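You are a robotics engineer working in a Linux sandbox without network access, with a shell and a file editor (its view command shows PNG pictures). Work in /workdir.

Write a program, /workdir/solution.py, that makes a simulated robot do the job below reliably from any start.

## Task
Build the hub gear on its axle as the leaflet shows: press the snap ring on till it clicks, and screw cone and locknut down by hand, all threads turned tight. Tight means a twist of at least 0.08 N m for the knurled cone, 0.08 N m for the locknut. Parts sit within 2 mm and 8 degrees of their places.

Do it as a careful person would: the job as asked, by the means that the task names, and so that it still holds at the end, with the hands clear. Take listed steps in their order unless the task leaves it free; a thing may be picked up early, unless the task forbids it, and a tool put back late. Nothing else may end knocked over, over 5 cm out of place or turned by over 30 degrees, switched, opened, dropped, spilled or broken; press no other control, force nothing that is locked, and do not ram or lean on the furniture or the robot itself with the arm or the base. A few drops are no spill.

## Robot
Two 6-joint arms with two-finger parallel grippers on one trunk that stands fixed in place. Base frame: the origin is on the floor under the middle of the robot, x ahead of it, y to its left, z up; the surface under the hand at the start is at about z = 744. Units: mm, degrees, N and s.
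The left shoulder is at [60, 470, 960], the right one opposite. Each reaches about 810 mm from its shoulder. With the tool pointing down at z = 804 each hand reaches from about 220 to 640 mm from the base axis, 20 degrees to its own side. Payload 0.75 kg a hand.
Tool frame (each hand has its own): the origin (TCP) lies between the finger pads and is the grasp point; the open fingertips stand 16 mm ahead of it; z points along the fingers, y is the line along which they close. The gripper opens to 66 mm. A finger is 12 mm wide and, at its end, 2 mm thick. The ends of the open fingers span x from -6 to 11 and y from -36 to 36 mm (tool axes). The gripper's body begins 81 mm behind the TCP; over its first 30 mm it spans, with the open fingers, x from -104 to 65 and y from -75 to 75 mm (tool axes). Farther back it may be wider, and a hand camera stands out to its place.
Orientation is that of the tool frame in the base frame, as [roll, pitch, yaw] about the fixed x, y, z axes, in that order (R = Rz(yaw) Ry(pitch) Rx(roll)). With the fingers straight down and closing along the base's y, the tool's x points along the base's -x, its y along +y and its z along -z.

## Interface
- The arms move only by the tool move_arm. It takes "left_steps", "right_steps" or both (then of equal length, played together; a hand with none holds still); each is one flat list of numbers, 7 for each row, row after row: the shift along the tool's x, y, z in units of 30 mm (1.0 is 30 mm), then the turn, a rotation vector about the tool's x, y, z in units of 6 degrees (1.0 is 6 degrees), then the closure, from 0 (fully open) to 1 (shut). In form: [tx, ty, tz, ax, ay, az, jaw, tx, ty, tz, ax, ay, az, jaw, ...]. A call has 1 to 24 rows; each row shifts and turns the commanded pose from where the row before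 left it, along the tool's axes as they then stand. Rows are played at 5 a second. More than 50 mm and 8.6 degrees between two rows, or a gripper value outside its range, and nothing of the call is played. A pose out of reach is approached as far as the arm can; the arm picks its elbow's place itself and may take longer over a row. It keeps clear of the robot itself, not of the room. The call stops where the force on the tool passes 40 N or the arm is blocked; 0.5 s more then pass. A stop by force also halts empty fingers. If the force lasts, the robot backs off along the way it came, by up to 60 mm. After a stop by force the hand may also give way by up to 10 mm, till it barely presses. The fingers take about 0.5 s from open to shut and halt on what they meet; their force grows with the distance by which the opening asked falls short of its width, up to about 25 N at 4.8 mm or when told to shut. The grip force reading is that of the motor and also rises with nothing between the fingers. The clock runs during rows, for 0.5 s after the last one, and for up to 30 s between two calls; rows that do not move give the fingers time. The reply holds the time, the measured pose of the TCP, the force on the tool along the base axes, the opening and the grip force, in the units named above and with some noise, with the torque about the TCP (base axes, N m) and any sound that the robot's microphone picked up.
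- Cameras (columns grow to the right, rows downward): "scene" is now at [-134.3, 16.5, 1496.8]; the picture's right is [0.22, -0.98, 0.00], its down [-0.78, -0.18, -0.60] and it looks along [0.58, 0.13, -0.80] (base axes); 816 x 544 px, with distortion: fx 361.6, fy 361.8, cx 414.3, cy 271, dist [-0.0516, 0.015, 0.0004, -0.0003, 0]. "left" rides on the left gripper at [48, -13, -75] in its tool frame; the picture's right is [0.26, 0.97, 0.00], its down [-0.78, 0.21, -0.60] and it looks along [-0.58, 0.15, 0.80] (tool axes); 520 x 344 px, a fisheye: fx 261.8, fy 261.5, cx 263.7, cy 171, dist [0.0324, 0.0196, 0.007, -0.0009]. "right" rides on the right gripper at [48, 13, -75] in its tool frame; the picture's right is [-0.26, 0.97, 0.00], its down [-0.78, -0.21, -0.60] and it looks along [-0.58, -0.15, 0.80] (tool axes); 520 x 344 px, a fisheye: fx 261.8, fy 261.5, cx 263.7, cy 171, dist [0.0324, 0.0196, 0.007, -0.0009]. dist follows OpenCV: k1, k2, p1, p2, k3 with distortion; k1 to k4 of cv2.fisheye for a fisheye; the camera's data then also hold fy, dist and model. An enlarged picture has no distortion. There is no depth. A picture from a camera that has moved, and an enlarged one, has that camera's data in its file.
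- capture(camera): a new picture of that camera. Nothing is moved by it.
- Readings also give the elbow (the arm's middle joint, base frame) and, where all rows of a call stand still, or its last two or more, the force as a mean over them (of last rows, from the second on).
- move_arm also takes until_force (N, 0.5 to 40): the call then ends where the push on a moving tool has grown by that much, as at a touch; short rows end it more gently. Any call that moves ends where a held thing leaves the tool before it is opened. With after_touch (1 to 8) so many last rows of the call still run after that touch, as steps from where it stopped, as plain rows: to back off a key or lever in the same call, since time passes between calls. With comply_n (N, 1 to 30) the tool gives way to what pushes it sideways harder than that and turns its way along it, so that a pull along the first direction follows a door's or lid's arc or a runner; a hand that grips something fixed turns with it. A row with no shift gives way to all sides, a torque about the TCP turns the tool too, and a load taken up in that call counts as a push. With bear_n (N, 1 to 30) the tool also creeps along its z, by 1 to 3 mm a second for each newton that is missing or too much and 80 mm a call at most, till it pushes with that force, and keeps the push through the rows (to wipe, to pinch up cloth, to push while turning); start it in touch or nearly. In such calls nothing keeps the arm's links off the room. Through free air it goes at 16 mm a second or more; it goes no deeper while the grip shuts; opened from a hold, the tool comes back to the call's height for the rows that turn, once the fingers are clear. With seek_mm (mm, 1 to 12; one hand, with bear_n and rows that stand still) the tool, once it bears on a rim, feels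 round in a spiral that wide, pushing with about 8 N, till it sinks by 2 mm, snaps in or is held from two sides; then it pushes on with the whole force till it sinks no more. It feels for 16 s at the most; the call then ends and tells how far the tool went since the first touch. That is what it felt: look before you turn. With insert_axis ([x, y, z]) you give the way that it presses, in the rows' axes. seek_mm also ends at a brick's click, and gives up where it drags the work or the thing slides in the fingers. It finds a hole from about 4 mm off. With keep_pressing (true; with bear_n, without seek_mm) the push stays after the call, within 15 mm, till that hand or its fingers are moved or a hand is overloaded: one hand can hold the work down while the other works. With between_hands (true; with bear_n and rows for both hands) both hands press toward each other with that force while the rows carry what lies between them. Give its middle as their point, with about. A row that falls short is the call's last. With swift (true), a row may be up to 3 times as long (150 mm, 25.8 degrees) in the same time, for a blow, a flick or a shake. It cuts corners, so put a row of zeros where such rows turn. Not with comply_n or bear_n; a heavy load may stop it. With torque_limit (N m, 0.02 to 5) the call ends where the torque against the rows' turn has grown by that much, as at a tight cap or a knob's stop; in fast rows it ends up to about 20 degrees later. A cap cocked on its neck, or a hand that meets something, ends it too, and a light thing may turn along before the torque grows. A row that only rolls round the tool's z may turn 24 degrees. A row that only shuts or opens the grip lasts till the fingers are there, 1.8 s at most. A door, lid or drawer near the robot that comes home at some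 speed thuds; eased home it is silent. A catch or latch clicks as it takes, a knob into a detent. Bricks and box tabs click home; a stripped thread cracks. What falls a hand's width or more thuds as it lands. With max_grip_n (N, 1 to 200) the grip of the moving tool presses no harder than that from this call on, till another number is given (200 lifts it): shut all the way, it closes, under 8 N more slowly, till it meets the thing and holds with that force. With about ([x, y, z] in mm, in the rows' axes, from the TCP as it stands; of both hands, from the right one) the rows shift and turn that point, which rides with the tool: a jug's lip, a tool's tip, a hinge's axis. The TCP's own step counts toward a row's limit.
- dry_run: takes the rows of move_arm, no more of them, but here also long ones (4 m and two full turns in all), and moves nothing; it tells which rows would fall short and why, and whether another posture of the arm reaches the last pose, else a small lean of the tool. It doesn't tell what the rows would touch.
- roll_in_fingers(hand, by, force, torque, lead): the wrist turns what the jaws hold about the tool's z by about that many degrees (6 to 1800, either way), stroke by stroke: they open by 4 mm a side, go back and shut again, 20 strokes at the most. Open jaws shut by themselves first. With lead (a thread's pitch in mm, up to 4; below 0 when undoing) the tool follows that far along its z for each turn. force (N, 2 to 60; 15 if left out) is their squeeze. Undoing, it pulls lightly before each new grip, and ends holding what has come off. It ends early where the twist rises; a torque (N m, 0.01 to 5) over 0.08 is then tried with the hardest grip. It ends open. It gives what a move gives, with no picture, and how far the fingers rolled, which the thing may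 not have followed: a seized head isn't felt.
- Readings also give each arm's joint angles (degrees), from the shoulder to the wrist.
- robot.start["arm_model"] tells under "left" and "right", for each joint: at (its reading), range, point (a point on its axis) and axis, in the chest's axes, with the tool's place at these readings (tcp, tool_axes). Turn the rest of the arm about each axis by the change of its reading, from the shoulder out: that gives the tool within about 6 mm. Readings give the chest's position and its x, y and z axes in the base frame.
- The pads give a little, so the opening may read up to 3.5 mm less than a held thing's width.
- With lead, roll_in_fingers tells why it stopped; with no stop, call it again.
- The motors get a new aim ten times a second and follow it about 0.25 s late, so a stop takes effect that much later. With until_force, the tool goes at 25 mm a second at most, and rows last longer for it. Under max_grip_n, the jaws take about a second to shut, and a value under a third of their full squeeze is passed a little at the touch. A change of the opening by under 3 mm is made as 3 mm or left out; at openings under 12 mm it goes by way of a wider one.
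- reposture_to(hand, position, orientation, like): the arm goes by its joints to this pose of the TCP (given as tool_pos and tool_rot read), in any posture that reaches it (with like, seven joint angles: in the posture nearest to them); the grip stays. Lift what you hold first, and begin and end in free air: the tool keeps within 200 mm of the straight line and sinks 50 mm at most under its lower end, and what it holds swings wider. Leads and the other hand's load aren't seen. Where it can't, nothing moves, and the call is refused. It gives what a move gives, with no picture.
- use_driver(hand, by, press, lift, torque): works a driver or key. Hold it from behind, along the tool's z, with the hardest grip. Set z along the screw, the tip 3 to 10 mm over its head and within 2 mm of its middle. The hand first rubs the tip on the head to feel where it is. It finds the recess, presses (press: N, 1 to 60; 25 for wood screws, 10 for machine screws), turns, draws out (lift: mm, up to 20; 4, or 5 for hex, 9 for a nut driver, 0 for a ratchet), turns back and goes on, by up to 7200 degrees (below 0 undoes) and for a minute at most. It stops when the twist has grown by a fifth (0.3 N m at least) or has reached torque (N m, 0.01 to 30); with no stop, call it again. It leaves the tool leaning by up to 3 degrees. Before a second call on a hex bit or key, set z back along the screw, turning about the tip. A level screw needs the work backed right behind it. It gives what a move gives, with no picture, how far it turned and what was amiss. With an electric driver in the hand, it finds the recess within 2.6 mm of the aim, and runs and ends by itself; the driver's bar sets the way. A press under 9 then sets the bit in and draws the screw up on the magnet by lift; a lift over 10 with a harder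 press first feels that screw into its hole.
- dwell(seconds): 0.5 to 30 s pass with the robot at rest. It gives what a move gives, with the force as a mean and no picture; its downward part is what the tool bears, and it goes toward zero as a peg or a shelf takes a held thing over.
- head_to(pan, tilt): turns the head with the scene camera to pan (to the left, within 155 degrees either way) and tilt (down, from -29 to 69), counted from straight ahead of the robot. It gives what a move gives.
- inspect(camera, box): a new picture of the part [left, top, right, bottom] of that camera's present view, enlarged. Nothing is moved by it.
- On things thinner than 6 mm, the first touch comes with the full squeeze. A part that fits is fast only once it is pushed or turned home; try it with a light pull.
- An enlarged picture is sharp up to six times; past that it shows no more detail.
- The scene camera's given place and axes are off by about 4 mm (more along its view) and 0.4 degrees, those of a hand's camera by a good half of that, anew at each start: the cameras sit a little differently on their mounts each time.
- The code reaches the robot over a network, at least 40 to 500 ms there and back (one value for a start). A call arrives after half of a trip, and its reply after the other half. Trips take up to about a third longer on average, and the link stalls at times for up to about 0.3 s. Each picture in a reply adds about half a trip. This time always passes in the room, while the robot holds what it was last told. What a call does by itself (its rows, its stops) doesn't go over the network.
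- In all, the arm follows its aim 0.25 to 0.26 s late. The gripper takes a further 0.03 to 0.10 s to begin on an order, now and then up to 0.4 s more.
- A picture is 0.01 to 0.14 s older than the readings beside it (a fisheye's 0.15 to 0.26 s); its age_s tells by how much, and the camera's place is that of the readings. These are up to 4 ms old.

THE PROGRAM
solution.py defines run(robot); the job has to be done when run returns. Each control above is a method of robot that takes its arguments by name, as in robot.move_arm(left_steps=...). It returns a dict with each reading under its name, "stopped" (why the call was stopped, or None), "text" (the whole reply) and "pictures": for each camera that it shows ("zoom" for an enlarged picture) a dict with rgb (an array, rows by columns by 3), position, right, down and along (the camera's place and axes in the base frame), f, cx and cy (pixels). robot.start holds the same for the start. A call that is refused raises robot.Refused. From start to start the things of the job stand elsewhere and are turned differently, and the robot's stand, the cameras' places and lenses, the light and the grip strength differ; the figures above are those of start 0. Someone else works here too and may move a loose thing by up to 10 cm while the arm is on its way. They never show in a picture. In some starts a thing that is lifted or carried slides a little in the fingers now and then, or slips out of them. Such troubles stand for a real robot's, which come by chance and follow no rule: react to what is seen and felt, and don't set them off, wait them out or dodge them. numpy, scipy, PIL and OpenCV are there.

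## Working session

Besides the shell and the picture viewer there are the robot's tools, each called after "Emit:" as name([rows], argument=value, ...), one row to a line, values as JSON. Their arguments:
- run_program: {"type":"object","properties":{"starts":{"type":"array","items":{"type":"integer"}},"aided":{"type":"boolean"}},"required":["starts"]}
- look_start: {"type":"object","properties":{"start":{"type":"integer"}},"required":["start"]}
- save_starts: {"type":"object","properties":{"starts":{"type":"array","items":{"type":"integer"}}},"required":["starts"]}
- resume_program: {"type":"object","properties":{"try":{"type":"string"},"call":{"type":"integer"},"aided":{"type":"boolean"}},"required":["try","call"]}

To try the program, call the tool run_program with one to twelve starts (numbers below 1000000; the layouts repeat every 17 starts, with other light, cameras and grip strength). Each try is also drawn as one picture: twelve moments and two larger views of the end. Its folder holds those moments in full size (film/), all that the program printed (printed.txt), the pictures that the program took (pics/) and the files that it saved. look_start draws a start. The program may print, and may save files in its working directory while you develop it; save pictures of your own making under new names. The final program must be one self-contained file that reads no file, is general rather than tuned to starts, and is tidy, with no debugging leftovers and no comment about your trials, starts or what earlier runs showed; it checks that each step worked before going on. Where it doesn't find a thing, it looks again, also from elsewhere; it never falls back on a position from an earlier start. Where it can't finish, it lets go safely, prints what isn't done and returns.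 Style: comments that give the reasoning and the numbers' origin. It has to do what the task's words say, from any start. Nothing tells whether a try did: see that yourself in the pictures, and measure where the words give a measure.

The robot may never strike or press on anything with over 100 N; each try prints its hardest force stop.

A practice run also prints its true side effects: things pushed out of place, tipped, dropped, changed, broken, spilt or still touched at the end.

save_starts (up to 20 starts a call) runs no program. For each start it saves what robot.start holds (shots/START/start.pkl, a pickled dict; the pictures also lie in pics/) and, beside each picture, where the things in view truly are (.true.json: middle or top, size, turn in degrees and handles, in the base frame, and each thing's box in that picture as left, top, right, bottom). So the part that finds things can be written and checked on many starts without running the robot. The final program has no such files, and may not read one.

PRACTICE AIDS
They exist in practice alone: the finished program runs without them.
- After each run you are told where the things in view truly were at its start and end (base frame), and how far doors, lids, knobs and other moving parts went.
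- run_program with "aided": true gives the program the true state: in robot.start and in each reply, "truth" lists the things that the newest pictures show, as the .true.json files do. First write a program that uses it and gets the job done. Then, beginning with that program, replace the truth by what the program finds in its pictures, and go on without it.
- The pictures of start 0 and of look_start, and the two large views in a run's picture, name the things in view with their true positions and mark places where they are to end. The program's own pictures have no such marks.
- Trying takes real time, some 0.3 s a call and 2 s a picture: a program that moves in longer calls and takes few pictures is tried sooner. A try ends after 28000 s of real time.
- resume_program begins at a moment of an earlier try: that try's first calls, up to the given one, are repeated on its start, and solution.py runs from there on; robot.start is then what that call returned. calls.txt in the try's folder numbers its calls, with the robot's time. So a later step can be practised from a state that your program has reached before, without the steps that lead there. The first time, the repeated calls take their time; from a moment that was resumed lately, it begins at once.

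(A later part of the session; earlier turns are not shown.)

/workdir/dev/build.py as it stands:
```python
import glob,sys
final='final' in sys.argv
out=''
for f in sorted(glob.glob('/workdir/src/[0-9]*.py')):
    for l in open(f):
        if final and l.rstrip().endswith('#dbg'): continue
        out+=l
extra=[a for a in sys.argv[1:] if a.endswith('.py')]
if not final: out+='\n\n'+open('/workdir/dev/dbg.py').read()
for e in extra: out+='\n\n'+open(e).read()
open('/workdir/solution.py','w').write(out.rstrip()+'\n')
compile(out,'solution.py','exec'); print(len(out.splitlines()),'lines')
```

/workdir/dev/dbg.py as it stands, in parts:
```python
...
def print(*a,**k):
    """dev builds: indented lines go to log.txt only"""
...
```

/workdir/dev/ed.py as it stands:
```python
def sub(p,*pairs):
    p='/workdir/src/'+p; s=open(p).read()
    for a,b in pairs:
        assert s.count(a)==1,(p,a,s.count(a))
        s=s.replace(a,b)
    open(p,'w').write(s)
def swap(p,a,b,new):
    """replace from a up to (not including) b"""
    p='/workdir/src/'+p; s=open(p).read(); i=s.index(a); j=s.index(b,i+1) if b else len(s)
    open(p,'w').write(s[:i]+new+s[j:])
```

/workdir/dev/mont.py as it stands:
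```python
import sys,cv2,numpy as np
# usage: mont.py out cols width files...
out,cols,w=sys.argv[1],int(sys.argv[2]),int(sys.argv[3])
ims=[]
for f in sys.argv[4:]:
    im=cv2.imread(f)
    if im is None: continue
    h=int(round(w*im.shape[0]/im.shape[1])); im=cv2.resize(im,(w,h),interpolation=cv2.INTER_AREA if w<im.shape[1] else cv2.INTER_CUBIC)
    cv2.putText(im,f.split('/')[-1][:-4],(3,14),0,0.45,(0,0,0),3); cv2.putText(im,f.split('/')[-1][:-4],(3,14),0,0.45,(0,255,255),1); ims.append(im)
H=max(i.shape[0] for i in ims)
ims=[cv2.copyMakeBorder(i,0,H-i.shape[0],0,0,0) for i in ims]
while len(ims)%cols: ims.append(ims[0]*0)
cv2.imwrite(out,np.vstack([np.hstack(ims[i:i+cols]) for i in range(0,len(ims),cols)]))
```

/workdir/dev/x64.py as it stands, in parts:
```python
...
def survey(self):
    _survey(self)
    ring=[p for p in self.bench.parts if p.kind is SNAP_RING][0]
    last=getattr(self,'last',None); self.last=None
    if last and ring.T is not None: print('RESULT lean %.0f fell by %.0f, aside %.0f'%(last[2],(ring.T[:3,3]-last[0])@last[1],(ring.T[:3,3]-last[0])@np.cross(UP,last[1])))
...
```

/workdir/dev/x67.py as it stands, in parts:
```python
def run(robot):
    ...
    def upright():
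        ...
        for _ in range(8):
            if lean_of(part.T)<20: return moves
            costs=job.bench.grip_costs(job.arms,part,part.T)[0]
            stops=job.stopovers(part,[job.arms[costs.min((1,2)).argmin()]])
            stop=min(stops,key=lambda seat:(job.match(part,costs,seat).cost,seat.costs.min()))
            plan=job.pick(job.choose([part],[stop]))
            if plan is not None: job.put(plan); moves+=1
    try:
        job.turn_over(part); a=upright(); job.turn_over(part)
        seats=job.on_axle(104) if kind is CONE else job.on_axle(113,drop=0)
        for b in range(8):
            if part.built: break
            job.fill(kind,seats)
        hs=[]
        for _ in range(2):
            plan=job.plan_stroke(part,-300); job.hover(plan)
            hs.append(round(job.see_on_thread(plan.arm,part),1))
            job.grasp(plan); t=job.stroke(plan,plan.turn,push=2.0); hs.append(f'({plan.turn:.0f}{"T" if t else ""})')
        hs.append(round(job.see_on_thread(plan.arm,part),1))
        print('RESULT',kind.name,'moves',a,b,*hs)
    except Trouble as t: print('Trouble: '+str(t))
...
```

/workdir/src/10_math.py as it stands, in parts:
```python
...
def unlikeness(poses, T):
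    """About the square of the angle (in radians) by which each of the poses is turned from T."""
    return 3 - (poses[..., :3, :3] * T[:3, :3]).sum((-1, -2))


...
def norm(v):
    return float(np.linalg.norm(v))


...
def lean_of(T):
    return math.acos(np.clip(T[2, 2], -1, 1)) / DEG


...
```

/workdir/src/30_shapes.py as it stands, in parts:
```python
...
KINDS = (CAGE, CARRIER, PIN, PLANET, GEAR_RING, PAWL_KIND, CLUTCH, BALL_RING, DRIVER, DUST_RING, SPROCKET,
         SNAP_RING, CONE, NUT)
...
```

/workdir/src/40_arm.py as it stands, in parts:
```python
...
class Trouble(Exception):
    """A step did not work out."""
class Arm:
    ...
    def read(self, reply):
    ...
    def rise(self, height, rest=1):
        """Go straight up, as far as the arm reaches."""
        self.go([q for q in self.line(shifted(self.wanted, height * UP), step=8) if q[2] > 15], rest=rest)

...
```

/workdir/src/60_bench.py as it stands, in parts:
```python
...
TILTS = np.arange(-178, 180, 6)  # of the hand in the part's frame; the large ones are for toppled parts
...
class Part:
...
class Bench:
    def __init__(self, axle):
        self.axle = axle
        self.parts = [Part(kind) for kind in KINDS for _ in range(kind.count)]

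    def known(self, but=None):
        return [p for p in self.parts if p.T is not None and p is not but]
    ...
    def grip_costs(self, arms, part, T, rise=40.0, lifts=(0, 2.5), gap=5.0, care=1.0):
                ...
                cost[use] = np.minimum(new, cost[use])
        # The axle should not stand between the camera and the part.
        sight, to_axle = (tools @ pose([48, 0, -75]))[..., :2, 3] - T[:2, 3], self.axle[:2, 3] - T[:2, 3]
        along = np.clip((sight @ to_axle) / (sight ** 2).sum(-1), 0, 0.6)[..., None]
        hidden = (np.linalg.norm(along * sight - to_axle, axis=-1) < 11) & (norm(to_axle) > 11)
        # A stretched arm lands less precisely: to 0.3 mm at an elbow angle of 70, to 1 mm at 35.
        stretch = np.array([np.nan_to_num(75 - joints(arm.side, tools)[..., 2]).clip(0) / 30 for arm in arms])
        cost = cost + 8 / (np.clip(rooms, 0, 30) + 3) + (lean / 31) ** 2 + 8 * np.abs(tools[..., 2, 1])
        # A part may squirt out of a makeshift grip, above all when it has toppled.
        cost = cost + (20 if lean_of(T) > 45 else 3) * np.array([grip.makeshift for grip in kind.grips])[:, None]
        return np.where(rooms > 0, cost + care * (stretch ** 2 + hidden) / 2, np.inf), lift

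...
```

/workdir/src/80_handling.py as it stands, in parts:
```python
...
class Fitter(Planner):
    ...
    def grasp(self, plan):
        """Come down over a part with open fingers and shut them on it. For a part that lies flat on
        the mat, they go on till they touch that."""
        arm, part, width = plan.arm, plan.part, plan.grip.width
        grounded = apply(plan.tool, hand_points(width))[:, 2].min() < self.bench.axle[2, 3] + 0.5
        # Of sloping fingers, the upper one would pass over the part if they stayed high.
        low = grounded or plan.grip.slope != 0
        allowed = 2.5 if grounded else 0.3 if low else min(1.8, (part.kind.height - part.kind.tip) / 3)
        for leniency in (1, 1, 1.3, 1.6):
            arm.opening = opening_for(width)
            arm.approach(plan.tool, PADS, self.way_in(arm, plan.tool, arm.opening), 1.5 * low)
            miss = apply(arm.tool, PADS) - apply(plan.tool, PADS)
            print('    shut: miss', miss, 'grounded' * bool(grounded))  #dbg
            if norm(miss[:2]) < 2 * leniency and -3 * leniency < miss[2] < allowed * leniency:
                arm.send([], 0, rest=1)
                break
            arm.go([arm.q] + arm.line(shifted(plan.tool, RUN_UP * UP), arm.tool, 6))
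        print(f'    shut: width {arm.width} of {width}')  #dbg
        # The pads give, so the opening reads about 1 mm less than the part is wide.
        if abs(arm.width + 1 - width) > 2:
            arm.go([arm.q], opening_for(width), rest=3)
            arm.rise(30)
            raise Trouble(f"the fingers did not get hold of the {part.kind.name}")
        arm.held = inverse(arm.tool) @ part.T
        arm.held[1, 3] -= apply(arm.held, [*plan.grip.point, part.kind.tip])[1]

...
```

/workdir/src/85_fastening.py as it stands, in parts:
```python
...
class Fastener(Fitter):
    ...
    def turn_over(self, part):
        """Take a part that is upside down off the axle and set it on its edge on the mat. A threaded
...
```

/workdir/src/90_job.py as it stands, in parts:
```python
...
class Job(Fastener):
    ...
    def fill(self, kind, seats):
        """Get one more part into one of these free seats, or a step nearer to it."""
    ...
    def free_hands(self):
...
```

Emit:
run_program(starts=[1,4,5,8])

```text
start 1: the program ran to its end; ended at 380 s after 221 calls; force stops 0; side effects: none; picture: runs/068_start1/film.png
truly, at the start (base frame, mm): ball cage middle [335.0, 138.0, 753.0], turned -87.0 degrees; ball cage middle [335.0, 75.0, 753.0], turned -90.0 degrees; planet carrier middle [410.0, 88.0, 753.0], turned -90.0 degrees; planet gear middle [304.0, 32.0, 749.0], turned -57.0 degrees; planet pin middle [309.0, -132.0, 754.0], turned -1.0 degrees; planet gear middle [322.0, -64.0, 749.0], turned -83.0 degrees; planet pin middle [359.0, -75.0, 754.0], turned 149.0 degrees; planet gear middle [286.0, -57.0, 749.0], turned -100.0 degrees; gear ring middle [533.0, 96.0, 755.0], turned -89.0 degrees; pawl middle [286.0, -166.0,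 750.0], turned -98.0 degrees; pawl middle [430.0, -207.0, 750.0], turned -100.0 degrees; bronze clutch middle [374.0, 15.0, 750.0], turned -105.0 degrees; ball ring middle [526.0, 16.0, 753.0], turned 100.0 degrees; sprocket driver middle [426.0, -158.0, 755.0], turned -89.0 degrees; dust ring middle [492.0, -195.0, 753.0], turned -90.0 degrees; three-lug sprocket middle [538.0, -100.0, 755.0], turned -90.0 degrees
truly, at the end (base frame, mm): ball cage middle [335.0, 138.0, 753.0], turned -87.0 degrees; ball cage middle [335.0, 75.0, 753.0], turned -90.0 degrees; planet carrier middle [410.0, 88.0, 753.0], turned -90.0 degrees; planet pin middle [479.0, 157.0, 754.0], turned 43.0 degrees; planet gear middle [304.0, 32.0, 749.0], turned -57.0 degrees; planet pin middle [309.0, -132.0, 754.0], turned -1.0 degrees; planet gear middle [322.0, -64.0, 749.0], turned -83.0 degrees; planet pin middle [359.0, -75.0, 754.0], turned 149.0 degrees; planet gear middle [286.0, -57.0, 749.0], turned -100.0 degrees; gear ring middle [533.0, 96.0, 755.0], turned -89.0 degrees; pawl middle [286.0, -166.0, 750.0], turned -98.0 degrees; pawl middle [430.0, -207.0, 750.0], turned -100.0 degrees; bronze clutch middle [374.0, 15.0, 750.0], turned -105.0 degrees; ball ring middle [526.0, 16.0, 753.0], turned 100.0 degrees; sprocket driver middle [426.0, -158.0, 755.0], turned -89.0 degrees; dust ring middle [492.0, -195.0, 753.0], turned -90.0 degrees
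T: the fingers did not get hold of the locknut

start 4: the program ran to its end; ended at 397 s after 225 calls; force stops 0; side effects: none; picture: runs/068_start4/film.png
truly, at the start (base frame, mm): ball cage middle [285.0, 138.0, 753.0], turned -90.0 degrees; ball cage middle [285.0, 75.0, 753.0], turned -90.0 degrees; planet carrier middle [360.0, 88.0, 753.0], turned -90.0 degrees; planet pin middle [274.0, -106.0, 754.0], turned -51.0 degrees; planet gear middle [235.0, 68.0, 749.0], turned -74.0 degrees; planet gear middle [233.0, 24.0, 749.0], turned -72.0 degrees; planet gear middle [242.0, -82.0, 749.0], turned -93.0 degrees; gear ring middle [448.0, 133.0, 755.0], turned -90.0 degrees; pawl middle [206.0, -183.0, 750.0], turned 19.0 degrees; pawl middle [350.0, -168.0, 750.0], turned 55.0 degrees; bronze clutch middle [325.0, 30.0, 750.0], turned -76.0 degrees; ball ring middle [451.0, -10.0, 753.0], turned -103.0 degrees; sprocket driver middle [402.0, -124.0, 755.0], turned -73.0 degrees; dust ring middle [442.0, -195.0, 753.0], turned -90.0 degrees; three-lug sprocket middle [488.0, -100.0, 755.0], turned -90.0 degrees; snap ring middle [285.0, -190.0, 755.0], turned -90.0 degrees
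truly, at the end (base frame, mm): ball cage middle [285.0, 138.0, 753.0], turned -90.0 degrees; ball cage middle [285.0, 75.0, 753.0], turned -90.0 degrees; planet carrier middle [360.0, 88.0, 753.0], turned -90.0 degrees; planet pin middle [274.0, -106.0, 754.0], turned -51.0 degrees; planet gear middle [235.0, 68.0, 749.0], turned -74.0 degrees; planet pin middle [500.0, 117.0, 754.0], turned 113.0 degrees; planet gear middle [233.0, 24.0, 749.0], turned -72.0 degrees; planet pin middle [508.0, 25.0, 754.0], turned 148.0 degrees; planet gear middle [242.0, -82.0, 749.0], turned -93.0 degrees; gear ring middle [448.0, 133.0, 755.0], turned -90.0 degrees; pawl middle [206.0, -183.0, 750.0], turned 19.0 degrees; pawl middle [350.0, -168.0, 750.0], turned 55.0 degrees; bronze clutch middle [325.0, 30.0, 750.0], turned -76.0 degrees; ball ring middle [451.0, -10.0, 753.0], turned -103.0 degrees; sprocket driver middle [402.0, -124.0, 755.0], turned -73.0 degrees; dust ring middle [442.0, -195.0, 753.0], turned -90.0 degrees
T: the fingers did not get hold of the locknut

start 5: the program ran to its end; ended at 257 s after 139 calls; force stops 0; side effects: none; picture: runs/068_start5/film.png
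truly, at the start (base frame, mm): ball cage middle [385.0, 88.0, 753.0], turned -90.0 degrees; ball cage middle [341.0, 28.0, 747.0], turned -87.0 degrees; planet carrier middle [460.0, 37.0, 753.0], turned -96.0 degrees; planet gear middle [323.0, -36.0, 751.0], turned -94.0 degrees; planet pin middle [424.0, -147.0, 754.0], turned -28.0 degrees; planet gear middle [345.0, -183.0, 749.0], turned -96.0 degrees; planet gear middle [322.0, -148.0, 753.0], turned -90.0 degrees; gear ring middle [541.0, 84.0, 755.0], turned -99.0 degrees; pawl middle [477.0, -233.0, 750.0], turned 79.0 degrees; pawl middle [536.0, -148.0, 750.0], turned -147.0 degrees; bronze clutch middle [377.0, -20.0, 752.0], turned -86.0 degrees; ball ring middle [587.0, -9.0, 753.0], turned 23.0 degrees; sprocket driver middle [477.0, -159.0, 755.0], turned -102.0 degrees; dust ring middle [542.0, -245.0, 753.0], turned -90.0 degrees; three-lug sprocket middle [588.0, -150.0, 755.0], turned -90.0 degrees; snap ring middle [385.0, -240.0, 755.0], turned -90.0 degrees
truly, at the end (base frame, mm): ball cage middle [385.0, 88.0, 753.0], turned -90.0 degrees; ball cage middle [341.0, 28.0, 747.0], turned -87.0 degrees; planet carrier middle [460.0, 37.0, 753.0], turned -96.0 degrees; planet pin middle [624.0, 67.0, 754.0], turned -34.0 degrees; planet gear middle [323.0, -36.0, 751.0], turned -94.0 degrees; planet pin middle [424.0, -147.0, 754.0], turned -28.0 degrees; planet gear middle [345.0, -183.0, 749.0], turned -96.0 degrees; planet pin middle [450.0, 90.0, 754.0], turned -145.0 degrees; planet gear middle [322.0, -148.0, 753.0], turned -90.0 degrees; gear ring middle [541.0, 84.0, 755.0], turned -99.0 degrees; pawl middle [477.0, -233.0, 750.0], turned 79.0 degrees; pawl middle [536.0, -148.0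, 750.0], turned -147.0 degrees; bronze clutch middle [377.0, -20.0, 752.0], turned -86.0 degrees; ball ring middle [587.0, -9.0, 753.0], turned 23.0 degrees; sprocket driver middle [477.0, -159.0, 755.0], turned -102.0 degrees; dust ring middle [542.0, -245.0, 753.0], turned -90.0 degrees
T: the right arm was stopped: stopped in row 12 (right hand): the held thing left the tool

start 8: the program ran to its end; ended at 260 s after 131 calls; force stops 0; side effects: none; picture: runs/068_start8/film.png
truly, at the start (base frame, mm): ball cage middle [335.0, 38.0, 753.0], turned -90.0 degrees; ball cage middle [286.0, -44.0, 751.0], turned -86.0 degrees; planet carrier middle [410.0, -12.0, 753.0], turned -90.0 degrees; planet pin middle [344.0, -11.0, 754.0], turned -8.0 degrees; planet gear middle [294.0, -113.0, 749.0], turned -64.0 degrees; planet pin middle [413.0, -60.0, 754.0], turned 21.0 degrees; planet gear middle [367.0, -114.0, 749.0], turned -75.0 degrees; planet gear middle [399.0, -209.0, 749.0], turned -73.0 degrees; gear ring middle [489.0, 18.0, 755.0], turned -164.0 degrees; pawl middle [477.0, -96.0, 750.0], turned 160.0 degrees; pawl middle [485.0, -180.0, 750.0], turned -99.0 degrees; bronze clutch middle [332.0, -69.0, 752.0], turned -79.0 degrees; ball ring middle [536.0, -80.0, 753.0], turned -91.0 degrees; sprocket driver middle [418.0, -275.0, 755.0], turned -72.0 degrees; dust ring middle [492.0, -295.0, 753.0], turned -90.0 degrees; three-lug sprocket middle [538.0, -200.0, 755.0], turned -90.0 degrees
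truly, at the end (base frame, mm): ball cage middle [335.0, 38.0, 753.0], turned -90.0 degrees; ball cage middle [286.0, -44.0, 751.0], turned -86.0 degrees; planet carrier middle [410.0, -12.0, 753.0], turned -90.0 degrees; planet pin middle [344.0, -11.0, 754.0], turned -8.0 degrees; planet gear middle [294.0, -113.0, 749.0], turned -64.0 degrees; planet pin middle [413.0, -60.0, 754.0], turned 21.0 degrees; planet gear middle [367.0, -114.0, 749.0], turned -75.0 degrees; planet pin middle [483.0, -55.0, 754.0], turned -61.0 degrees; planet gear middle [399.0, -209.0, 749.0], turned -73.0 degrees; gear ring middle [489.0, 18.0, 755.0], turned -164.0 degrees; pawl middle [477.0, -96.0, 750.0], turned 160.0 degrees; pawl middle [485.0, -180.0, 750.0], turned -99.0 degrees; bronze clutch middle [332.0, -69.0, 752.0], turned -79.0 degrees; ball ring middle [536.0, -80.0, 753.0], turned -91.0 degrees; sprocket driver middle [418.0, -275.0, 755.0], turned -72.0 degrees; dust ring middle [492.0, -295.0, 753.0], turned -90.0 degrees
T: the fingers did not get hold of the locknut
```

```bash
cd /workdir; for s in 1 4 5 8; do echo == $s; grep -v "approach\|found\|sink\|lost\|^left\|^right\|redo" runs/068_start$s/log.txt | cut -c1-150| tail -24; done
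```

```text
== 1
    attempt 0: above -1.8 lift 0.0 mouth 0
  choose locknut direct 30.6 pick 21.0 seat 1.2 lean 90
    loose locknut score 0.78 lean 90 [-0.29 -0.84 -2.44] [ 254.97 -211.78  752.69]
  pick locknut right cost 30.5 b 120 tilt -40 turn 300 lift 2.0 slope 0
    shut: miss [ 0.11 -1.08  0.34] 
    shut: width 18.4 of 18.6
    held locknut score 0.78 w 18.4 [ 0.25  0.3  -0.24 -1.85 -0.35  2.15]
    held locknut score 0.89 w 18.4 [ 0.04  0.03 -0.05 -0.01  0.24 -0.11]
    attempt 0: above 0.6 lift 0.0 mouth 0
  choose locknut direct 30.3 pick 1.2 seat 20.8 lean 0
    loose locknut score 0.81 lean 3 [ 0.11 -0.85 -2.  ] [ 259.28 -211.16  743.31]
    loose locknut score 0.74 lean 1 [0.29 0.29 0.79] [ 259.56 -210.87  744.1 ]
  pick locknut right cost 30.6 b 180 tilt 50 turn 60 lift 0.0 slope 0
    shut: miss [ 0.24 -0.3   1.45] grounded
    shut: width 18.3 of 18.6
    held locknut score 0.66 w 18.3 [ 0.31  0.22 -0.56  0.02 -0.27 -0.12]
    held locknut score 0.71 w 18.3 [ 0.02 -0.01  0.01 -0.04  0.17 -0.05]
    attempt 0: above -1.8 lift 0.0 mouth 0
  choose locknut direct inf pick 20.9 seat 1.9 lean 90
    loose locknut score 0.66 lean 91 [-0.77 -0.51 -1.82] [ 263.17 -211.86  753.31]
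  pick locknut right cost 41.8 b 0 tilt -94 turn 60 lift 0.0 slope 0
    shut: miss [0.28 0.14 0.41] 
    shut: width 7.8 of 18.6
Trouble: the fingers did not get hold of the locknut
== 4
    held locknut score 0.56 w 16.2 [-0.07 -0.05  0.3   0.16  0.08 -0.03]
    attempt 0: above -2.1 lift 0.0 mouth 0
  choose locknut direct 30.5 pick 21.2 seat 1.0 lean 90
    loose locknut score 0.82 lean 90 [-2.26 -2.37 -3.04] [ 372.44 -215.86  753.05]
  pick locknut right cost 30.2 b 60 tilt -40 turn 60 lift 2.0 slope 0
    shut: miss [ 0.9  -0.22  0.45] 
    shut: width 18.5 of 18.6
    held locknut score 0.77 w 18.5 [-0.46  0.07 -0.23 -0.89 -0.26  1.03]
    held locknut score 0.88 w 18.5 [ 0.05  0.01  0.01  0.01  0.22 -0.  ]
    attempt 0: above 1.3 lift 0.0 mouth 0
  choose locknut direct 30.0 pick 1.0 seat 20.8 lean 0
    loose locknut score 0.87 lean 0 [ 0.49  0.32 -1.43] [ 372.97 -210.14  744.86]
  pick locknut right cost 30.0 b 120 tilt -40 turn 300 lift 0.0 slope 0
    shut: miss [0.01 0.66 0.86] grounded
    shut: width 18.4 of 18.6
    held locknut score 0.88 w 18.4 [ 0.49  0.19  0.14 -0.55  0.08 -0.52]
    held locknut score 0.77 w 18.4 [ 0.05  0.02 -0.07 -0.19 -0.14  0.16]
    attempt 0: above -2.6 lift 0.0 mouth 0
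  choose locknut direct inf pick 20.8 seat 1.7 lean 90
    loose locknut score 0.56 lean 90 [ 0.1  -0.39 -2.04] [ 369.35 -208.23  754.05]
  pick locknut right cost 41.5 b 240 tilt -88 turn 180 lift 0.0 slope 0
    shut: miss [ 0.32 -0.62 -0.08] 
    shut: width 7.8 of 18.6
Trouble: the fingers did not get hold of the locknut
== 5
   missing []
  choose locknut direct 30.3 pick 1.1 seat 20.7 lean 0
    loose locknut score 0.85 lean 1 [ 1.05 -1.38 -1.03] [ 375.88 -141.42  744.85]
  pick locknut right cost 30.4 b 120 tilt -40 turn 300 lift 0.0 slope 0
    shut: miss [-0.75  1.06  1.18] grounded
    shut: width 18.2 of 18.6
    held locknut score 0.85 w 18.2 [ 1.47  0.36  0.23  0.21  0.37 -1.73]
    held locknut score 0.78 w 18.2 [ 0.03 -0.03 -0.   -0.33 -0.49  0.57]
    attempt 0: above -1.9 lift 0.0 mouth 0
  choose locknut direct inf pick 20.8 seat 1.0 lean 90
    loose locknut score 0.59 lean 90 [-0.41  0.17 -2.09] [ 442.39 -255.42  753.65]
  pick locknut right cost 41.7 b 60 tilt 92 turn 180 lift 0.0 slope 0
    shut: miss [ 0.48 -0.08  0.08] 
    shut: width 16.7 of 18.6
    held locknut score 0.51 w 16.3 [-0.34 -0.44  0.3   2.85  0.11 -0.1 ]
STOPPED stopped in row 12 (right hand): the held thing left the tool; the commanded pose is now the measured one time_s: 244.7
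Trouble: the right arm was stopped: stopped in row 12 (right hand): the held thing left the tool; the commanded pose is now the measured one
== 8
    miss [ -3.47   3.02 -11.23   1.15   0.5   -0.08]
   missing []
  choose locknut direct 30.9 pick 1.2 seat 20.9 lean 0
    loose locknut score 0.73 lean 0 [ 1.24 -1.33 -0.75] [ 322.5  -238.53  745.37]
  pick locknut right cost 31.0 b 0 tilt 50 turn 240 lift 0.0 slope 0
    shut: miss [ 2.12  0.97 12.1 ] grounded
    shut: miss [ 0.92  0.62 12.11] grounded
    shut: miss [-0.23 -0.5  14.69] grounded
    shut: miss [-0.63 -0.85 13.8 ] grounded
    shut: width 28.9 of 18.6
Trouble: the fingers did not get hold of the locknut
    miss [ 2.29  5.42 24.73 -0.27  0.5   0.82]
```

```bash
cd /workdir; tail -22 runs/068_start8/log.txt | cut -c1-220; ls runs/068_start8/film; tail -30 runs/068_start8/calls.txt | cut -c1-160
```

```text
   found planet gear 0.90 [-137.89   17.     -0.02] 5 0
   found planet gear 0.81 [-65.78  16.39   0.  ] 11 0
   found planet pin 1.13 [-88.49 118.46  -0.01] 0 0
   found planet pin 1.09 [-19.5   69.92  -0.01] 0 0
   found pawl 1.08 [44.94 34.07 -0.01] 159 0
   found pawl 1.07 [ 52.29 -49.35   0.01] -100 0
   found planet pin 1.07 [50.47 75.31  0.  ] 0 0
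   missing []
  choose locknut direct 30.9 pick 1.2 seat 20.9 lean 0
    loose locknut score 0.73 lean 0 [ 1.24 -1.33 -0.75] [ 322.5  -238.53  745.37]
  pick locknut right cost 31.0 b 0 tilt 50 turn 240 lift 0.0 slope 0
    approach [-0.8  0.1 -1.2] [-0.7 -0.   0.3] [ 0.5 -0.8  6.2] [ 1.7 -1.6 13.6] elbow 137 [ 0.22 -0.14  1.  ] 0.5
    shut: miss [ 2.12  0.97 12.1 ] grounded
    approach [ 0.3 -1.1 17. ] [ 0.8  0.  12.8] [0.1 0.1 9. ] [ 0.9 -0.6 13.6] elbow 138 [ 0.22 -0.14  1.  ] 0.7
    shut: miss [ 0.92  0.62 12.11] grounded
    approach [ 2.5  0.5 23.5] [ 0.5  0.1 21.4] [-0.  -0.3 17.7] [-0.5  0.  16.2] elbow 138 [ 0.22 -0.14  1.  ] 0.8
    shut: miss [-0.23 -0.5  14.69] grounded
    approach [ 2.9 -0.9 26.1] [ 1.1 -0.1 21.8] [-0.1 -0.1 18.4] [-1.   0.3 15.3] elbow 138 [ 0.22 -0.14  1.  ] 0.8
    shut: miss [-0.63 -0.85 13.8 ] grounded
    shut: width 28.9 of 18.6
Trouble: the fingers did not get hold of the locknut
    miss [ 2.29  5.42 24.73 -0.27  0.5   0.82]
00_0s.png
01_9s.png
02_26s.png
03_44s.png
04_61s.png
05_84s.png
06_103s.png
07_124s.png
08_151s.png
09_182s.png
10_230s.png
11_260s.png
102 215.8 s move_arm
103 217.7 s move_arm
104 218.8 s move_arm
105 220.2 s move_arm
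106 221.2 s move_arm
107 222.3 s move_arm
108 223.5 s move_arm
109 225.3 s move_arm
110 226.5 s move_arm
111 227.8 s move_arm
112 228.9 s move_arm
113 230.0 s move_arm
114 231.2 s move_arm
115 233.1 s move_arm
116 234.2 s move_arm
117 235.5 s move_arm
118 236.6 s move_arm
119 237.7 s move_arm
120 238.7 s move_arm
121 240.6 s move_arm
122 242.3 s move_arm
123 244.2 s move_arm
124 245.5 s move_arm
125 247.8 s move_arm
126 248.9 s reposture_to
127 250.3 s move_arm
128 253.0 s move_arm
129 254.2 s reposture_to
130 255.3 s reposture_to
131 260.0 s move_arm
```

View /workdir/runs/068_start8/film.png

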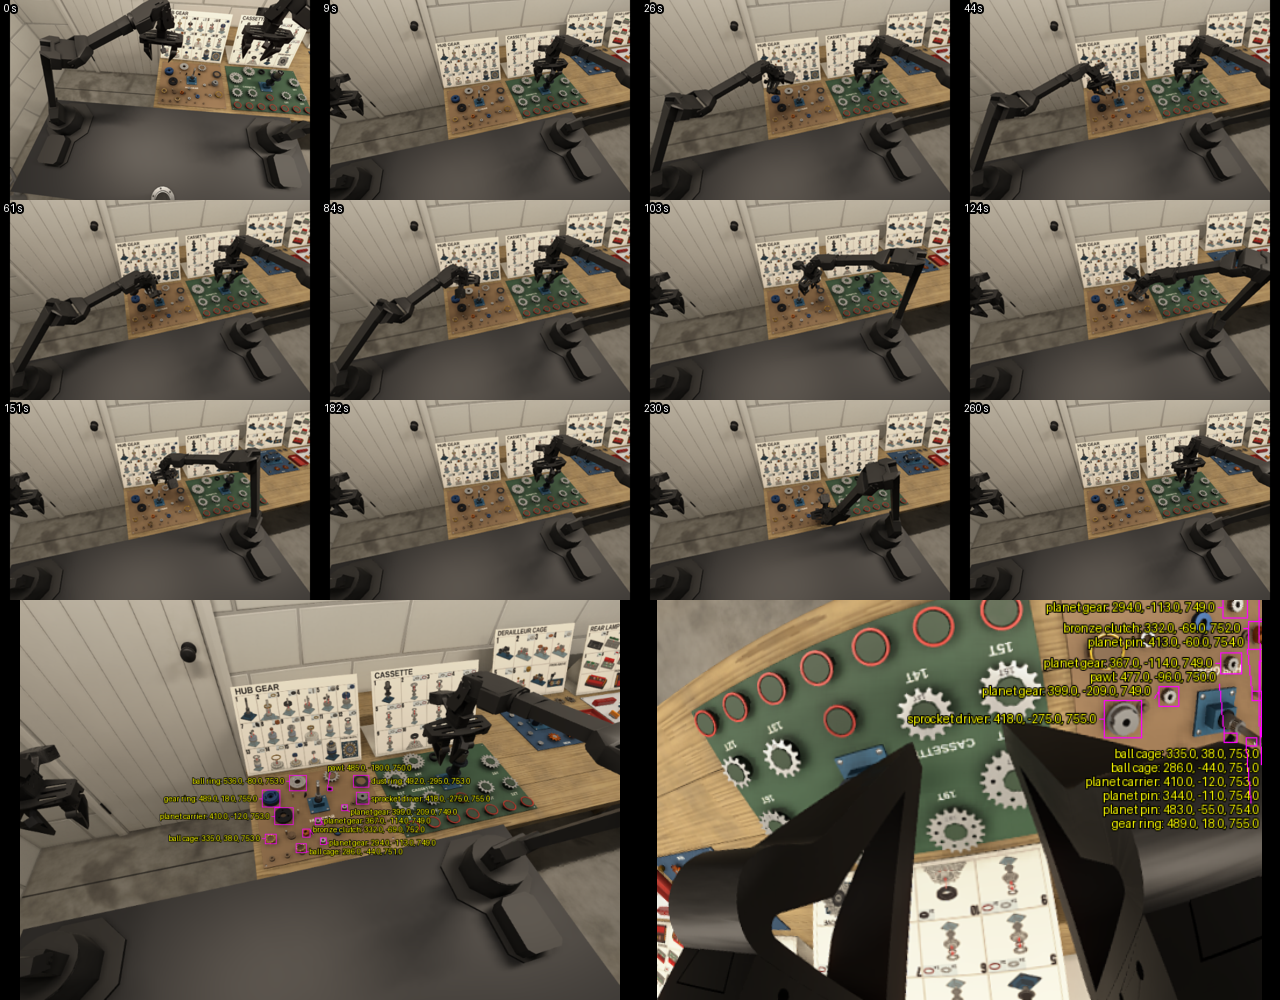

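```bash
cd /workdir; python3 - <<'E'
exec(open('/workdir/dev/ed.py').read())
sub('60_bench.py',
('''        self.parts = [Part(kind) for kind in KINDS for _ in range(kind.count)]
''','''        self.parts = [Part(kind) for kind in KINDS for _ in range(kind.count)]
        self.failures = []  # the tool poses at which a grip has come to nothing
'''),
('''        # A part may squirt out of a makeshift grip, above all when it has toppled.
        cost = cost + (20 if lean_of(T) > 45 else 3) * np.array([grip.makeshift for grip in kind.grips])[:, None]
''','''        # A part may squirt out of a makeshift grip, above all when it has toppled and when the
        # fingertips' edges run along its own.
        risk = (20 if lean_of(T) > 45 else 3) + 12 * (np.abs(np.abs(TILTS) - 90) < 25)
        cost = cost + risk * np.array([grip.makeshift for grip in kind.grips])[:, None]
        for failure in self.failures:
            near = np.linalg.norm((tools - failure)[..., :3, 3], axis=-1) < 12
            cost = cost + 3 * (near & (unlikeness(tools, failure) < 0.1))
'''))
sub('80_handling.py',
('''            arm.rise(30)
            raise Trouble(f"the fingers did not get hold of the {part.kind.name}")
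''','''            arm.rise(30)
            self.bench.failures.append(plan.tool)
            raise Trouble(f"the fingers did not get hold of the {part.kind.name}")
'''))
E
python3 - <<'E'
s=open('/workdir/dev/x67.py').read()
s=s.replace("job.turn_over(part); a=upright(); job.turn_over(part)","""def again(f):
            for _ in range(3):
                try: return f()
                except Trouble as t:
                    print('Trouble: '+str(t)); job.free_hands(); job.survey()
                    if part.T is None: raise
        again(lambda:job.turn_over(part)); a=again(upright); again(lambda:job.turn_over(part))""").replace("job.fill(kind,seats)","again(lambda:job.fill(kind,seats))")
open('/workdir/dev/x67.py','w').write(s)
E
python3 dev/build.py dev/x67.py
```

```text
2691 lines
```

Emit:
run_program(starts=[1,4,5,8])

```text
start 1: the program ran to its end; ended at 525 s after 341 calls; force stops 0; side effects: none; picture: runs/069_start1/film.png
truly, at the start (base frame, mm): ball cage middle [335.0, 138.0, 753.0], turned -87.0 degrees; ball cage middle [335.0, 75.0, 753.0], turned -90.0 degrees; planet carrier middle [410.0, 88.0, 753.0], turned -90.0 degrees; planet gear middle [304.0, 32.0, 749.0], turned -57.0 degrees; planet pin middle [309.0, -132.0, 754.0], turned -1.0 degrees; planet gear middle [322.0, -64.0, 749.0], turned -83.0 degrees; planet pin middle [359.0, -75.0, 754.0], turned 149.0 degrees; planet gear middle [286.0, -57.0, 749.0], turned -100.0 degrees; gear ring middle [533.0, 96.0, 755.0], turned -89.0 degrees; pawl middle [286.0, -166.0, 750.0], turned -98.0 degrees; pawl middle [430.0, -207.0, 750.0], turned -100.0 degrees; bronze clutch middle [374.0, 15.0, 750.0], turned -105.0 degrees; ball ring middle [526.0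, 16.0, 753.0], turned 100.0 degrees; sprocket driver middle [426.0, -158.0, 755.0], turned -89.0 degrees; dust ring middle [492.0, -195.0, 753.0], turned -90.0 degrees; three-lug sprocket middle [538.0, -100.0, 755.0], turned -90.0 degrees
truly, at the end (base frame, mm): ball cage middle [335.0, 138.0, 753.0], turned -87.0 degrees; ball cage middle [335.0, 75.0, 753.0], turned -90.0 degrees; planet carrier middle [410.0, 88.0, 753.0], turned -90.0 degrees; planet pin middle [479.0, 157.0, 754.0], turned 43.0 degrees; planet gear middle [304.0, 32.0, 749.0], turned -57.0 degrees; planet pin middle [309.0, -132.0, 754.0], turned -1.0 degrees; planet gear middle [322.0, -64.0, 749.0], turned -83.0 degrees; planet pin middle [359.0, -75.0, 754.0], turned 149.0 degrees; planet gear middle [286.0, -57.0, 749.0], turned -100.0 degrees; gear ring middle [533.0, 96.0, 755.0], turned -89.0 degrees; pawl middle [286.0, -166.0, 750.0], turned -98.0 degrees; pawl middle [430.0, -207.0, 750.0], turned -100.0 degrees; bronze clutch middle [374.0, 15.0, 750.0], turned -105.0 degrees; ball ring middle [526.0, 16.0, 753.0], turned 100.0 degrees; sprocket driver middle [426.0, -158.0, 755.0], turned -89.0 degrees; dust ring middle [492.0, -195.0, 753.0], turned -90.0 degrees
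RESULT locknut moves 2 2 5.6 (-240) 5.0 (-240) 4.4

start 4: the program ran to its end; ended at 533 s after 334 calls; force stops 0; side effects: none; picture: runs/069_start4/film.png
truly, at the start (base frame, mm): ball cage middle [285.0, 138.0, 753.0], turned -90.0 degrees; ball cage middle [285.0, 75.0, 753.0], turned -90.0 degrees; planet carrier middle [360.0, 88.0, 753.0], turned -90.0 degrees; planet pin middle [274.0, -106.0, 754.0], turned -51.0 degrees; planet gear middle [235.0, 68.0, 749.0], turned -74.0 degrees; planet gear middle [233.0, 24.0, 749.0], turned -72.0 degrees; planet gear middle [242.0, -82.0, 749.0], turned -93.0 degrees; gear ring middle [448.0, 133.0, 755.0], turned -90.0 degrees; pawl middle [206.0, -183.0, 750.0], turned 19.0 degrees; pawl middle [350.0, -168.0, 750.0], turned 55.0 degrees; bronze clutch middle [325.0, 30.0, 750.0], turned -76.0 degrees; ball ring middle [451.0, -10.0, 753.0], turned -103.0 degrees; sprocket driver middle [402.0, -124.0, 755.0], turned -73.0 degrees; dust ring middle [442.0, -195.0, 753.0], turned -90.0 degrees; three-lug sprocket middle [488.0, -100.0, 755.0], turned -90.0 degrees; snap ring middle [285.0, -190.0, 755.0], turned -90.0 degrees
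truly, at the end (base frame, mm): ball cage middle [285.0, 138.0, 753.0], turned -90.0 degrees; ball cage middle [285.0, 75.0, 753.0], turned -90.0 degrees; planet carrier middle [360.0, 88.0, 753.0], turned -90.0 degrees; planet pin middle [274.0, -106.0, 754.0], turned -51.0 degrees; planet gear middle [235.0, 68.0, 749.0], turned -74.0 degrees; planet pin middle [500.0, 117.0, 754.0], turned 113.0 degrees; planet gear middle [233.0, 24.0, 749.0], turned -72.0 degrees; planet pin middle [508.0, 25.0, 754.0], turned 148.0 degrees; planet gear middle [242.0, -82.0, 749.0], turned -93.0 degrees; gear ring middle [448.0, 133.0, 755.0], turned -90.0 degrees; pawl middle [206.0, -183.0, 750.0], turned 19.0 degrees; pawl middle [350.0, -168.0, 750.0], turned 55.0 degrees; bronze clutch middle [325.0, 30.0, 750.0], turned -76.0 degrees; ball ring middle [451.0, -10.0, 753.0], turned -103.0 degrees; sprocket driver middle [402.0, -124.0, 755.0], turned -73.0 degrees; dust ring middle [442.0, -195.0, 753.0], turned -90.0 degrees
RESULT locknut moves 2 2 6.0 (-240) 5.3 (-240) 4.2

start 5: the program ran to its end; ended at 592 s after 359 calls; force stops 0; side effects: none; picture: runs/069_start5/film.png
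truly, at the start (base frame, mm): ball cage middle [385.0, 88.0, 753.0], turned -90.0 degrees; ball cage middle [341.0, 28.0, 747.0], turned -87.0 degrees; planet carrier middle [460.0, 37.0, 753.0], turned -96.0 degrees; planet gear middle [323.0, -36.0, 751.0], turned -94.0 degrees; planet pin middle [424.0, -147.0, 754.0], turned -28.0 degrees; planet gear middle [345.0, -183.0, 749.0], turned -96.0 degrees; planet gear middle [322.0, -148.0, 753.0], turned -90.0 degrees; gear ring middle [541.0, 84.0, 755.0], turned -99.0 degrees; pawl middle [477.0, -233.0, 750.0], turned 79.0 degrees; pawl middle [536.0, -148.0, 750.0], turned -147.0 degrees; bronze clutch middle [377.0, -20.0, 752.0], turned -86.0 degrees; ball ring middle [587.0, -9.0, 753.0], turned 23.0 degrees; sprocket driver middle [477.0, -159.0, 755.0], turned -102.0 degrees; dust ring middle [542.0, -245.0, 753.0], turned -90.0 degrees; three-lug sprocket middle [588.0, -150.0, 755.0], turned -90.0 degrees; snap ring middle [385.0, -240.0, 755.0], turned -90.0 degrees
truly, at the end (base frame, mm): ball cage middle [385.0, 88.0, 753.0], turned -90.0 degrees; ball cage middle [341.0, 28.0, 747.0], turned -87.0 degrees; planet carrier middle [460.0, 37.0, 753.0], turned -96.0 degrees; planet pin middle [624.0, 67.0, 754.0], turned -34.0 degrees; planet gear middle [323.0, -36.0, 751.0], turned -94.0 degrees; planet pin middle [424.0, -147.0, 754.0], turned -28.0 degrees; planet gear middle [345.0, -183.0, 749.0], turned -96.0 degrees; planet pin middle [450.0, 90.0, 754.0], turned -145.0 degrees; planet gear middle [322.0, -148.0, 753.0], turned -90.0 degrees; gear ring middle [541.0, 84.0, 755.0], turned -99.0 degrees; pawl middle [477.0, -233.0, 750.0], turned 79.0 degrees; pawl middle [536.0, -148.0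, 750.0], turned -147.0 degrees; bronze clutch middle [377.0, -20.0, 752.0], turned -86.0 degrees; ball ring middle [587.0, -9.0, 753.0], turned 23.0 degrees; sprocket driver middle [477.0, -159.0, 755.0], turned -102.0 degrees; dust ring middle [542.0, -245.0, 753.0], turned -90.0 degrees
RESULT locknut moves 2 3 5.6 (-240) 5.2 (-240) 4.4

start 8: the program ran to its end; ended at 1371 s after 551 calls; force stops 0; side effects: none; picture: runs/069_start8/film.png
truly, at the start (base frame, mm): ball cage middle [335.0, 38.0, 753.0], turned -90.0 degrees; ball cage middle [286.0, -44.0, 751.0], turned -86.0 degrees; planet carrier middle [410.0, -12.0, 753.0], turned -90.0 degrees; planet pin middle [344.0, -11.0, 754.0], turned -8.0 degrees; planet gear middle [294.0, -113.0, 749.0], turned -64.0 degrees; planet pin middle [413.0, -60.0, 754.0], turned 21.0 degrees; planet gear middle [367.0, -114.0, 749.0], turned -75.0 degrees; planet gear middle [399.0, -209.0, 749.0], turned -73.0 degrees; gear ring middle [489.0, 18.0, 755.0], turned -164.0 degrees; pawl middle [477.0, -96.0, 750.0], turned 160.0 degrees; pawl middle [485.0, -180.0, 750.0], turned -99.0 degrees; bronze clutch middle [332.0, -69.0, 752.0], turned -79.0 degrees; ball ring middle [536.0, -80.0, 753.0], turned -91.0 degrees; sprocket driver middle [418.0, -275.0, 755.0], turned -72.0 degrees; dust ring middle [492.0, -295.0, 753.0], turned -90.0 degrees; three-lug sprocket middle [538.0, -200.0, 755.0], turned -90.0 degrees
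truly, at the end (base frame, mm): ball cage middle [335.0, 38.0, 753.0], turned -90.0 degrees; ball cage middle [286.0, -44.0, 751.0], turned -86.0 degrees; planet carrier middle [410.0, -12.0, 753.0], turned -90.0 degrees; planet pin middle [344.0, -11.0, 754.0], turned -8.0 degrees; planet gear middle [294.0, -113.0, 749.0], turned -64.0 degrees; planet pin middle [413.0, -60.0, 754.0], turned 21.0 degrees; planet gear middle [367.0, -114.0, 749.0], turned -75.0 degrees; planet gear middle [399.0, -209.0, 749.0], turned -73.0 degrees; gear ring middle [489.0, 18.0, 755.0], turned -164.0 degrees; pawl middle [477.0, -96.0, 750.0], turned 160.0 degrees; pawl middle [485.0, -180.0, 750.0], turned -99.0 degrees; bronze clutch middle [332.0, -69.0, 752.0], turned -79.0 degrees; ball ring middle [536.0, -80.0, 753.0], turned -91.0 degrees; sprocket driver middle [418.0, -275.0, 755.0], turned -72.0 degrees; dust ring middle [492.0, -295.0, 753.0], turned -90.0 degrees; three-lug sprocket middle [538.0, -200.0, 755.0], turned -90.0 degrees
T: the fingers did not get hold of the locknut
T: the locknut is not where it was
T: no hand can take the locknut to its place
```

```bash
cd /workdir; grep -v "found\|sink\|^left\|^right\|redo\|approach" runs/069_start8/log.txt | cut -c1-190| tail -80
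```

```text
   lost ['ball cage', 'ball cage', 'planet carrier', 'planet pin', 'planet pin', 'planet pin', 'planet gear', 'planet gear', 'planet gear', 'gear ring', 'pawl', 'pawl', 'bronze clutch', 'bal
   missing []
  choose locknut direct 31.0 pick 1.2 seat 21.6 lean 0
    loose locknut score 0.71 lean 0 [ 1.95  0.38 -0.06] [ 323.19 -236.96  745.38]
  pick locknut right cost 32.2 b 300 tilt 50 turn 300 lift 0.0 slope 0
    shut: miss [ 0.83  0.76 10.32] grounded
    shut: miss [ 0.99  0.8  10.66] grounded
    shut: miss [-0.47 -1.38 12.37] grounded
    shut: miss [ 0.04 -0.19 11.87] grounded
    shut: width 28.9 of 18.6
Trouble: the fingers did not get hold of the locknut
    miss [ 2.04  1.18 23.27 -0.46  0.23  0.66]
   lost []
   missing []
  choose locknut direct 31.2 pick 1.2 seat 21.5 lean 0
    miss [-6.81 -2.98 -9.61 -1.49  1.88  0.31]
    loose locknut score 0.83 lean 0 [ 1.65 -1.17  0.08] [ 324.84 -238.13  745.46]
  pick locknut right cost 31.5 b 120 tilt 44 turn 120 lift 0.0 slope 0
    shut: miss [ 0.39 -0.59  1.48] grounded
    shut: width 18.1 of 18.6
    held locknut score 0.74 w 18.1 [-0.44  0.01 -0.14 -0.38 -0.13  0.31]
    held locknut score 0.72 w 18.1 [ 0.12  0.07 -0.24 -0.1   0.1   0.01]
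    attempt 0: above -1.1 lift 0.0 mouth 0
  choose locknut direct inf pick 21.6 seat 1.2 lean 90
    loose locknut score 0.71 lean 90 [-1.09 -1.1  -1.44] [ 274.95 -251.19  753.79]
  pick locknut right cost 43.0 b 240 tilt 116 turn 0 lift 0.0 slope 0
    shut: miss [ 0.04  0.35 -1.06] 
    shut: width 18.5 of 18.6
    held locknut score 0.75 w 18.5 [ 0.32  0.13 -0.46 -1.95  0.32  0.77]
    held locknut score 0.68 w 17.8 [ 0.11 -0.11  0.21 -8.17 -0.07  4.09]
    attempt 0: above -2.8 lift 0.0 mouth 0
  choose locknut direct 11.5 pick 4.6 seat 1.2 lean 90
    loose locknut score 0.39 lean 91 [-0.45  2.22  0.4 ] [ 359.84 -241.54  755.64]
Trouble: the locknut is not where it was
   lost ['locknut']
   examine [ 427.19 -130.41  775.43] []
   examine [ 359.51 -240.6   749.43] [('locknut', 171, np.float64(0.52), 90, array([ 358., -238.,  753.]))]
   examine [ 585.76 -761.21  749.43] []
   examine [ 696.62 -737.14  749.43] []
   examine [ 680.2  -814.51  749.43] [('locknut', 128, np.float64(0.48), 89, array([ 676., -815.,  759.]))]
   missing []
  choose locknut direct inf pick inf seat 1.2 lean 89
Trouble: no hand can take the locknut to its place
   lost ['locknut']
   examine [ 427.19 -130.41  775.43] []
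   examine [ 359.58 -240.34  749.43] [('locknut', 167, np.float64(0.51), 92, array([ 358., -237.,  754.]))]
   examine [ 591.46 -738.29  749.43] []
   examine [ 553.49 -638.54  749.43] []
   examine [ 590.51 -606.35  749.43] []
   missing []
  choose locknut direct inf pick inf seat 21.5 lean 0
Trouble: no hand can take the locknut to its place
   lost ['locknut']
   examine [ 427.19 -130.41  775.43] []
   examine [ 359.2  -240.5   749.43] [('locknut', 170, np.float64(0.51), 90, array([ 358., -237.,  753.]))]
   examine [ 584.85 -759.76  749.43] []
   examine [ 646.68 -625.36  749.43] []
   examine [ 543.23 -604.01  749.43] []
   examine [ 699.54 -736.83  749.43] []
   missing []
  choose locknut direct 30.3 pick 1.9 seat 21.5 lean 0
    loose locknut score 0.56 lean 86 [-2.23 -5.42  8.64] [524.21  92.25 754.06]
  choose locknut direct 44.3 pick 22.8 seat 21.5 lean 86
    loose locknut score 0.58 lean 43 [-6.53  1.77 -2.79] [517.68  94.01 751.27]
  choose locknut direct 26.1 pick 4.5 seat 21.5 lean 43
    loose locknut score 0.50 lean 93 [6.66 4.31 1.96] [524.34  98.32 753.22]
  choose locknut direct 44.2 pick 5.1 seat 21.5 lean 93
    loose locknut score 0.57 lean 46 [ 2.59 -9.45 -4.88] [526.93  88.87 748.35]
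  choose locknut direct inf pick 4.2 seat 1.5 lean 134
    loose locknut score 0.05 lean 134 [-0.08  1.1   0.33] [526.8   84.21 754.23]
Trouble: the locknut is not where it was
   lost ['locknut']
   examine [ 427.19 -130.41  775.43] []
   examine [ 359.58 -240.34  749.43] [('locknut', 168, np.float64(0.51), 90, array([ 358., -238.,  753.]))]
   examine [ 582.12 -755.42  749.43] []
   examine [ 694.95 -732.45  749.43] []
   examine [ 674.56 -641.87  749.43] []
   examine [430.77 -94.23 749.43] []
   missing ['locknut']
Trouble: the locknut is not where it was
```

```bash
cd /workdir; ls runs/069_start8/dbg | sed -n 28,75p | tr '\n' ' '; f=$(ls runs/069_start8/dbg/*far-lock* | sed -n '3,6p'); e=$(ls runs/069_start8/dbg/*examine* | sed -n '4,5p;10,11p'); h=$(ls runs/069_start8/dbg/*held* | tail -2); python3 dev/mont.py m0.jpg 4 380 $f $h $e
```

```text
028_change.jpg 029_change.jpg 030_change.jpg 031_change.jpg 032_change.jpg 033_far-locknut.jpg 034_held-locknut.jpg 035_held-locknut.jpg 036_far-locknut.jpg 037_held-locknut.jpg 038_held-locknut.jpg 039_far-locknut.jpg 040_change.jpg 041_change.jpg 042_change.jpg 043_change.jpg 044_change.jpg 045_examine.jpg 046_examine.jpg 047_examine.jpg 048_examine.jpg 049_examine.jpg 050_examine.jpg 051_examine.jpg 052_examine.jpg 053_examine.jpg 054_change.jpg 055_change.jpg 056_change.jpg 057_change.jpg 058_change.jpg 059_examine.jpg 060_examine.jpg 061_examine.jpg 062_examine.jpg 063_examine.jpg 064_examine.jpg 065_examine.jpg 066_examine.jpg 067_examine.jpg 068_examine.jpg 069_examine.jpg 070_search.jpg 071_search.jpg 072_search.jpg 073_search.jpg 074_search.jpg 075_search.jpg 
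```

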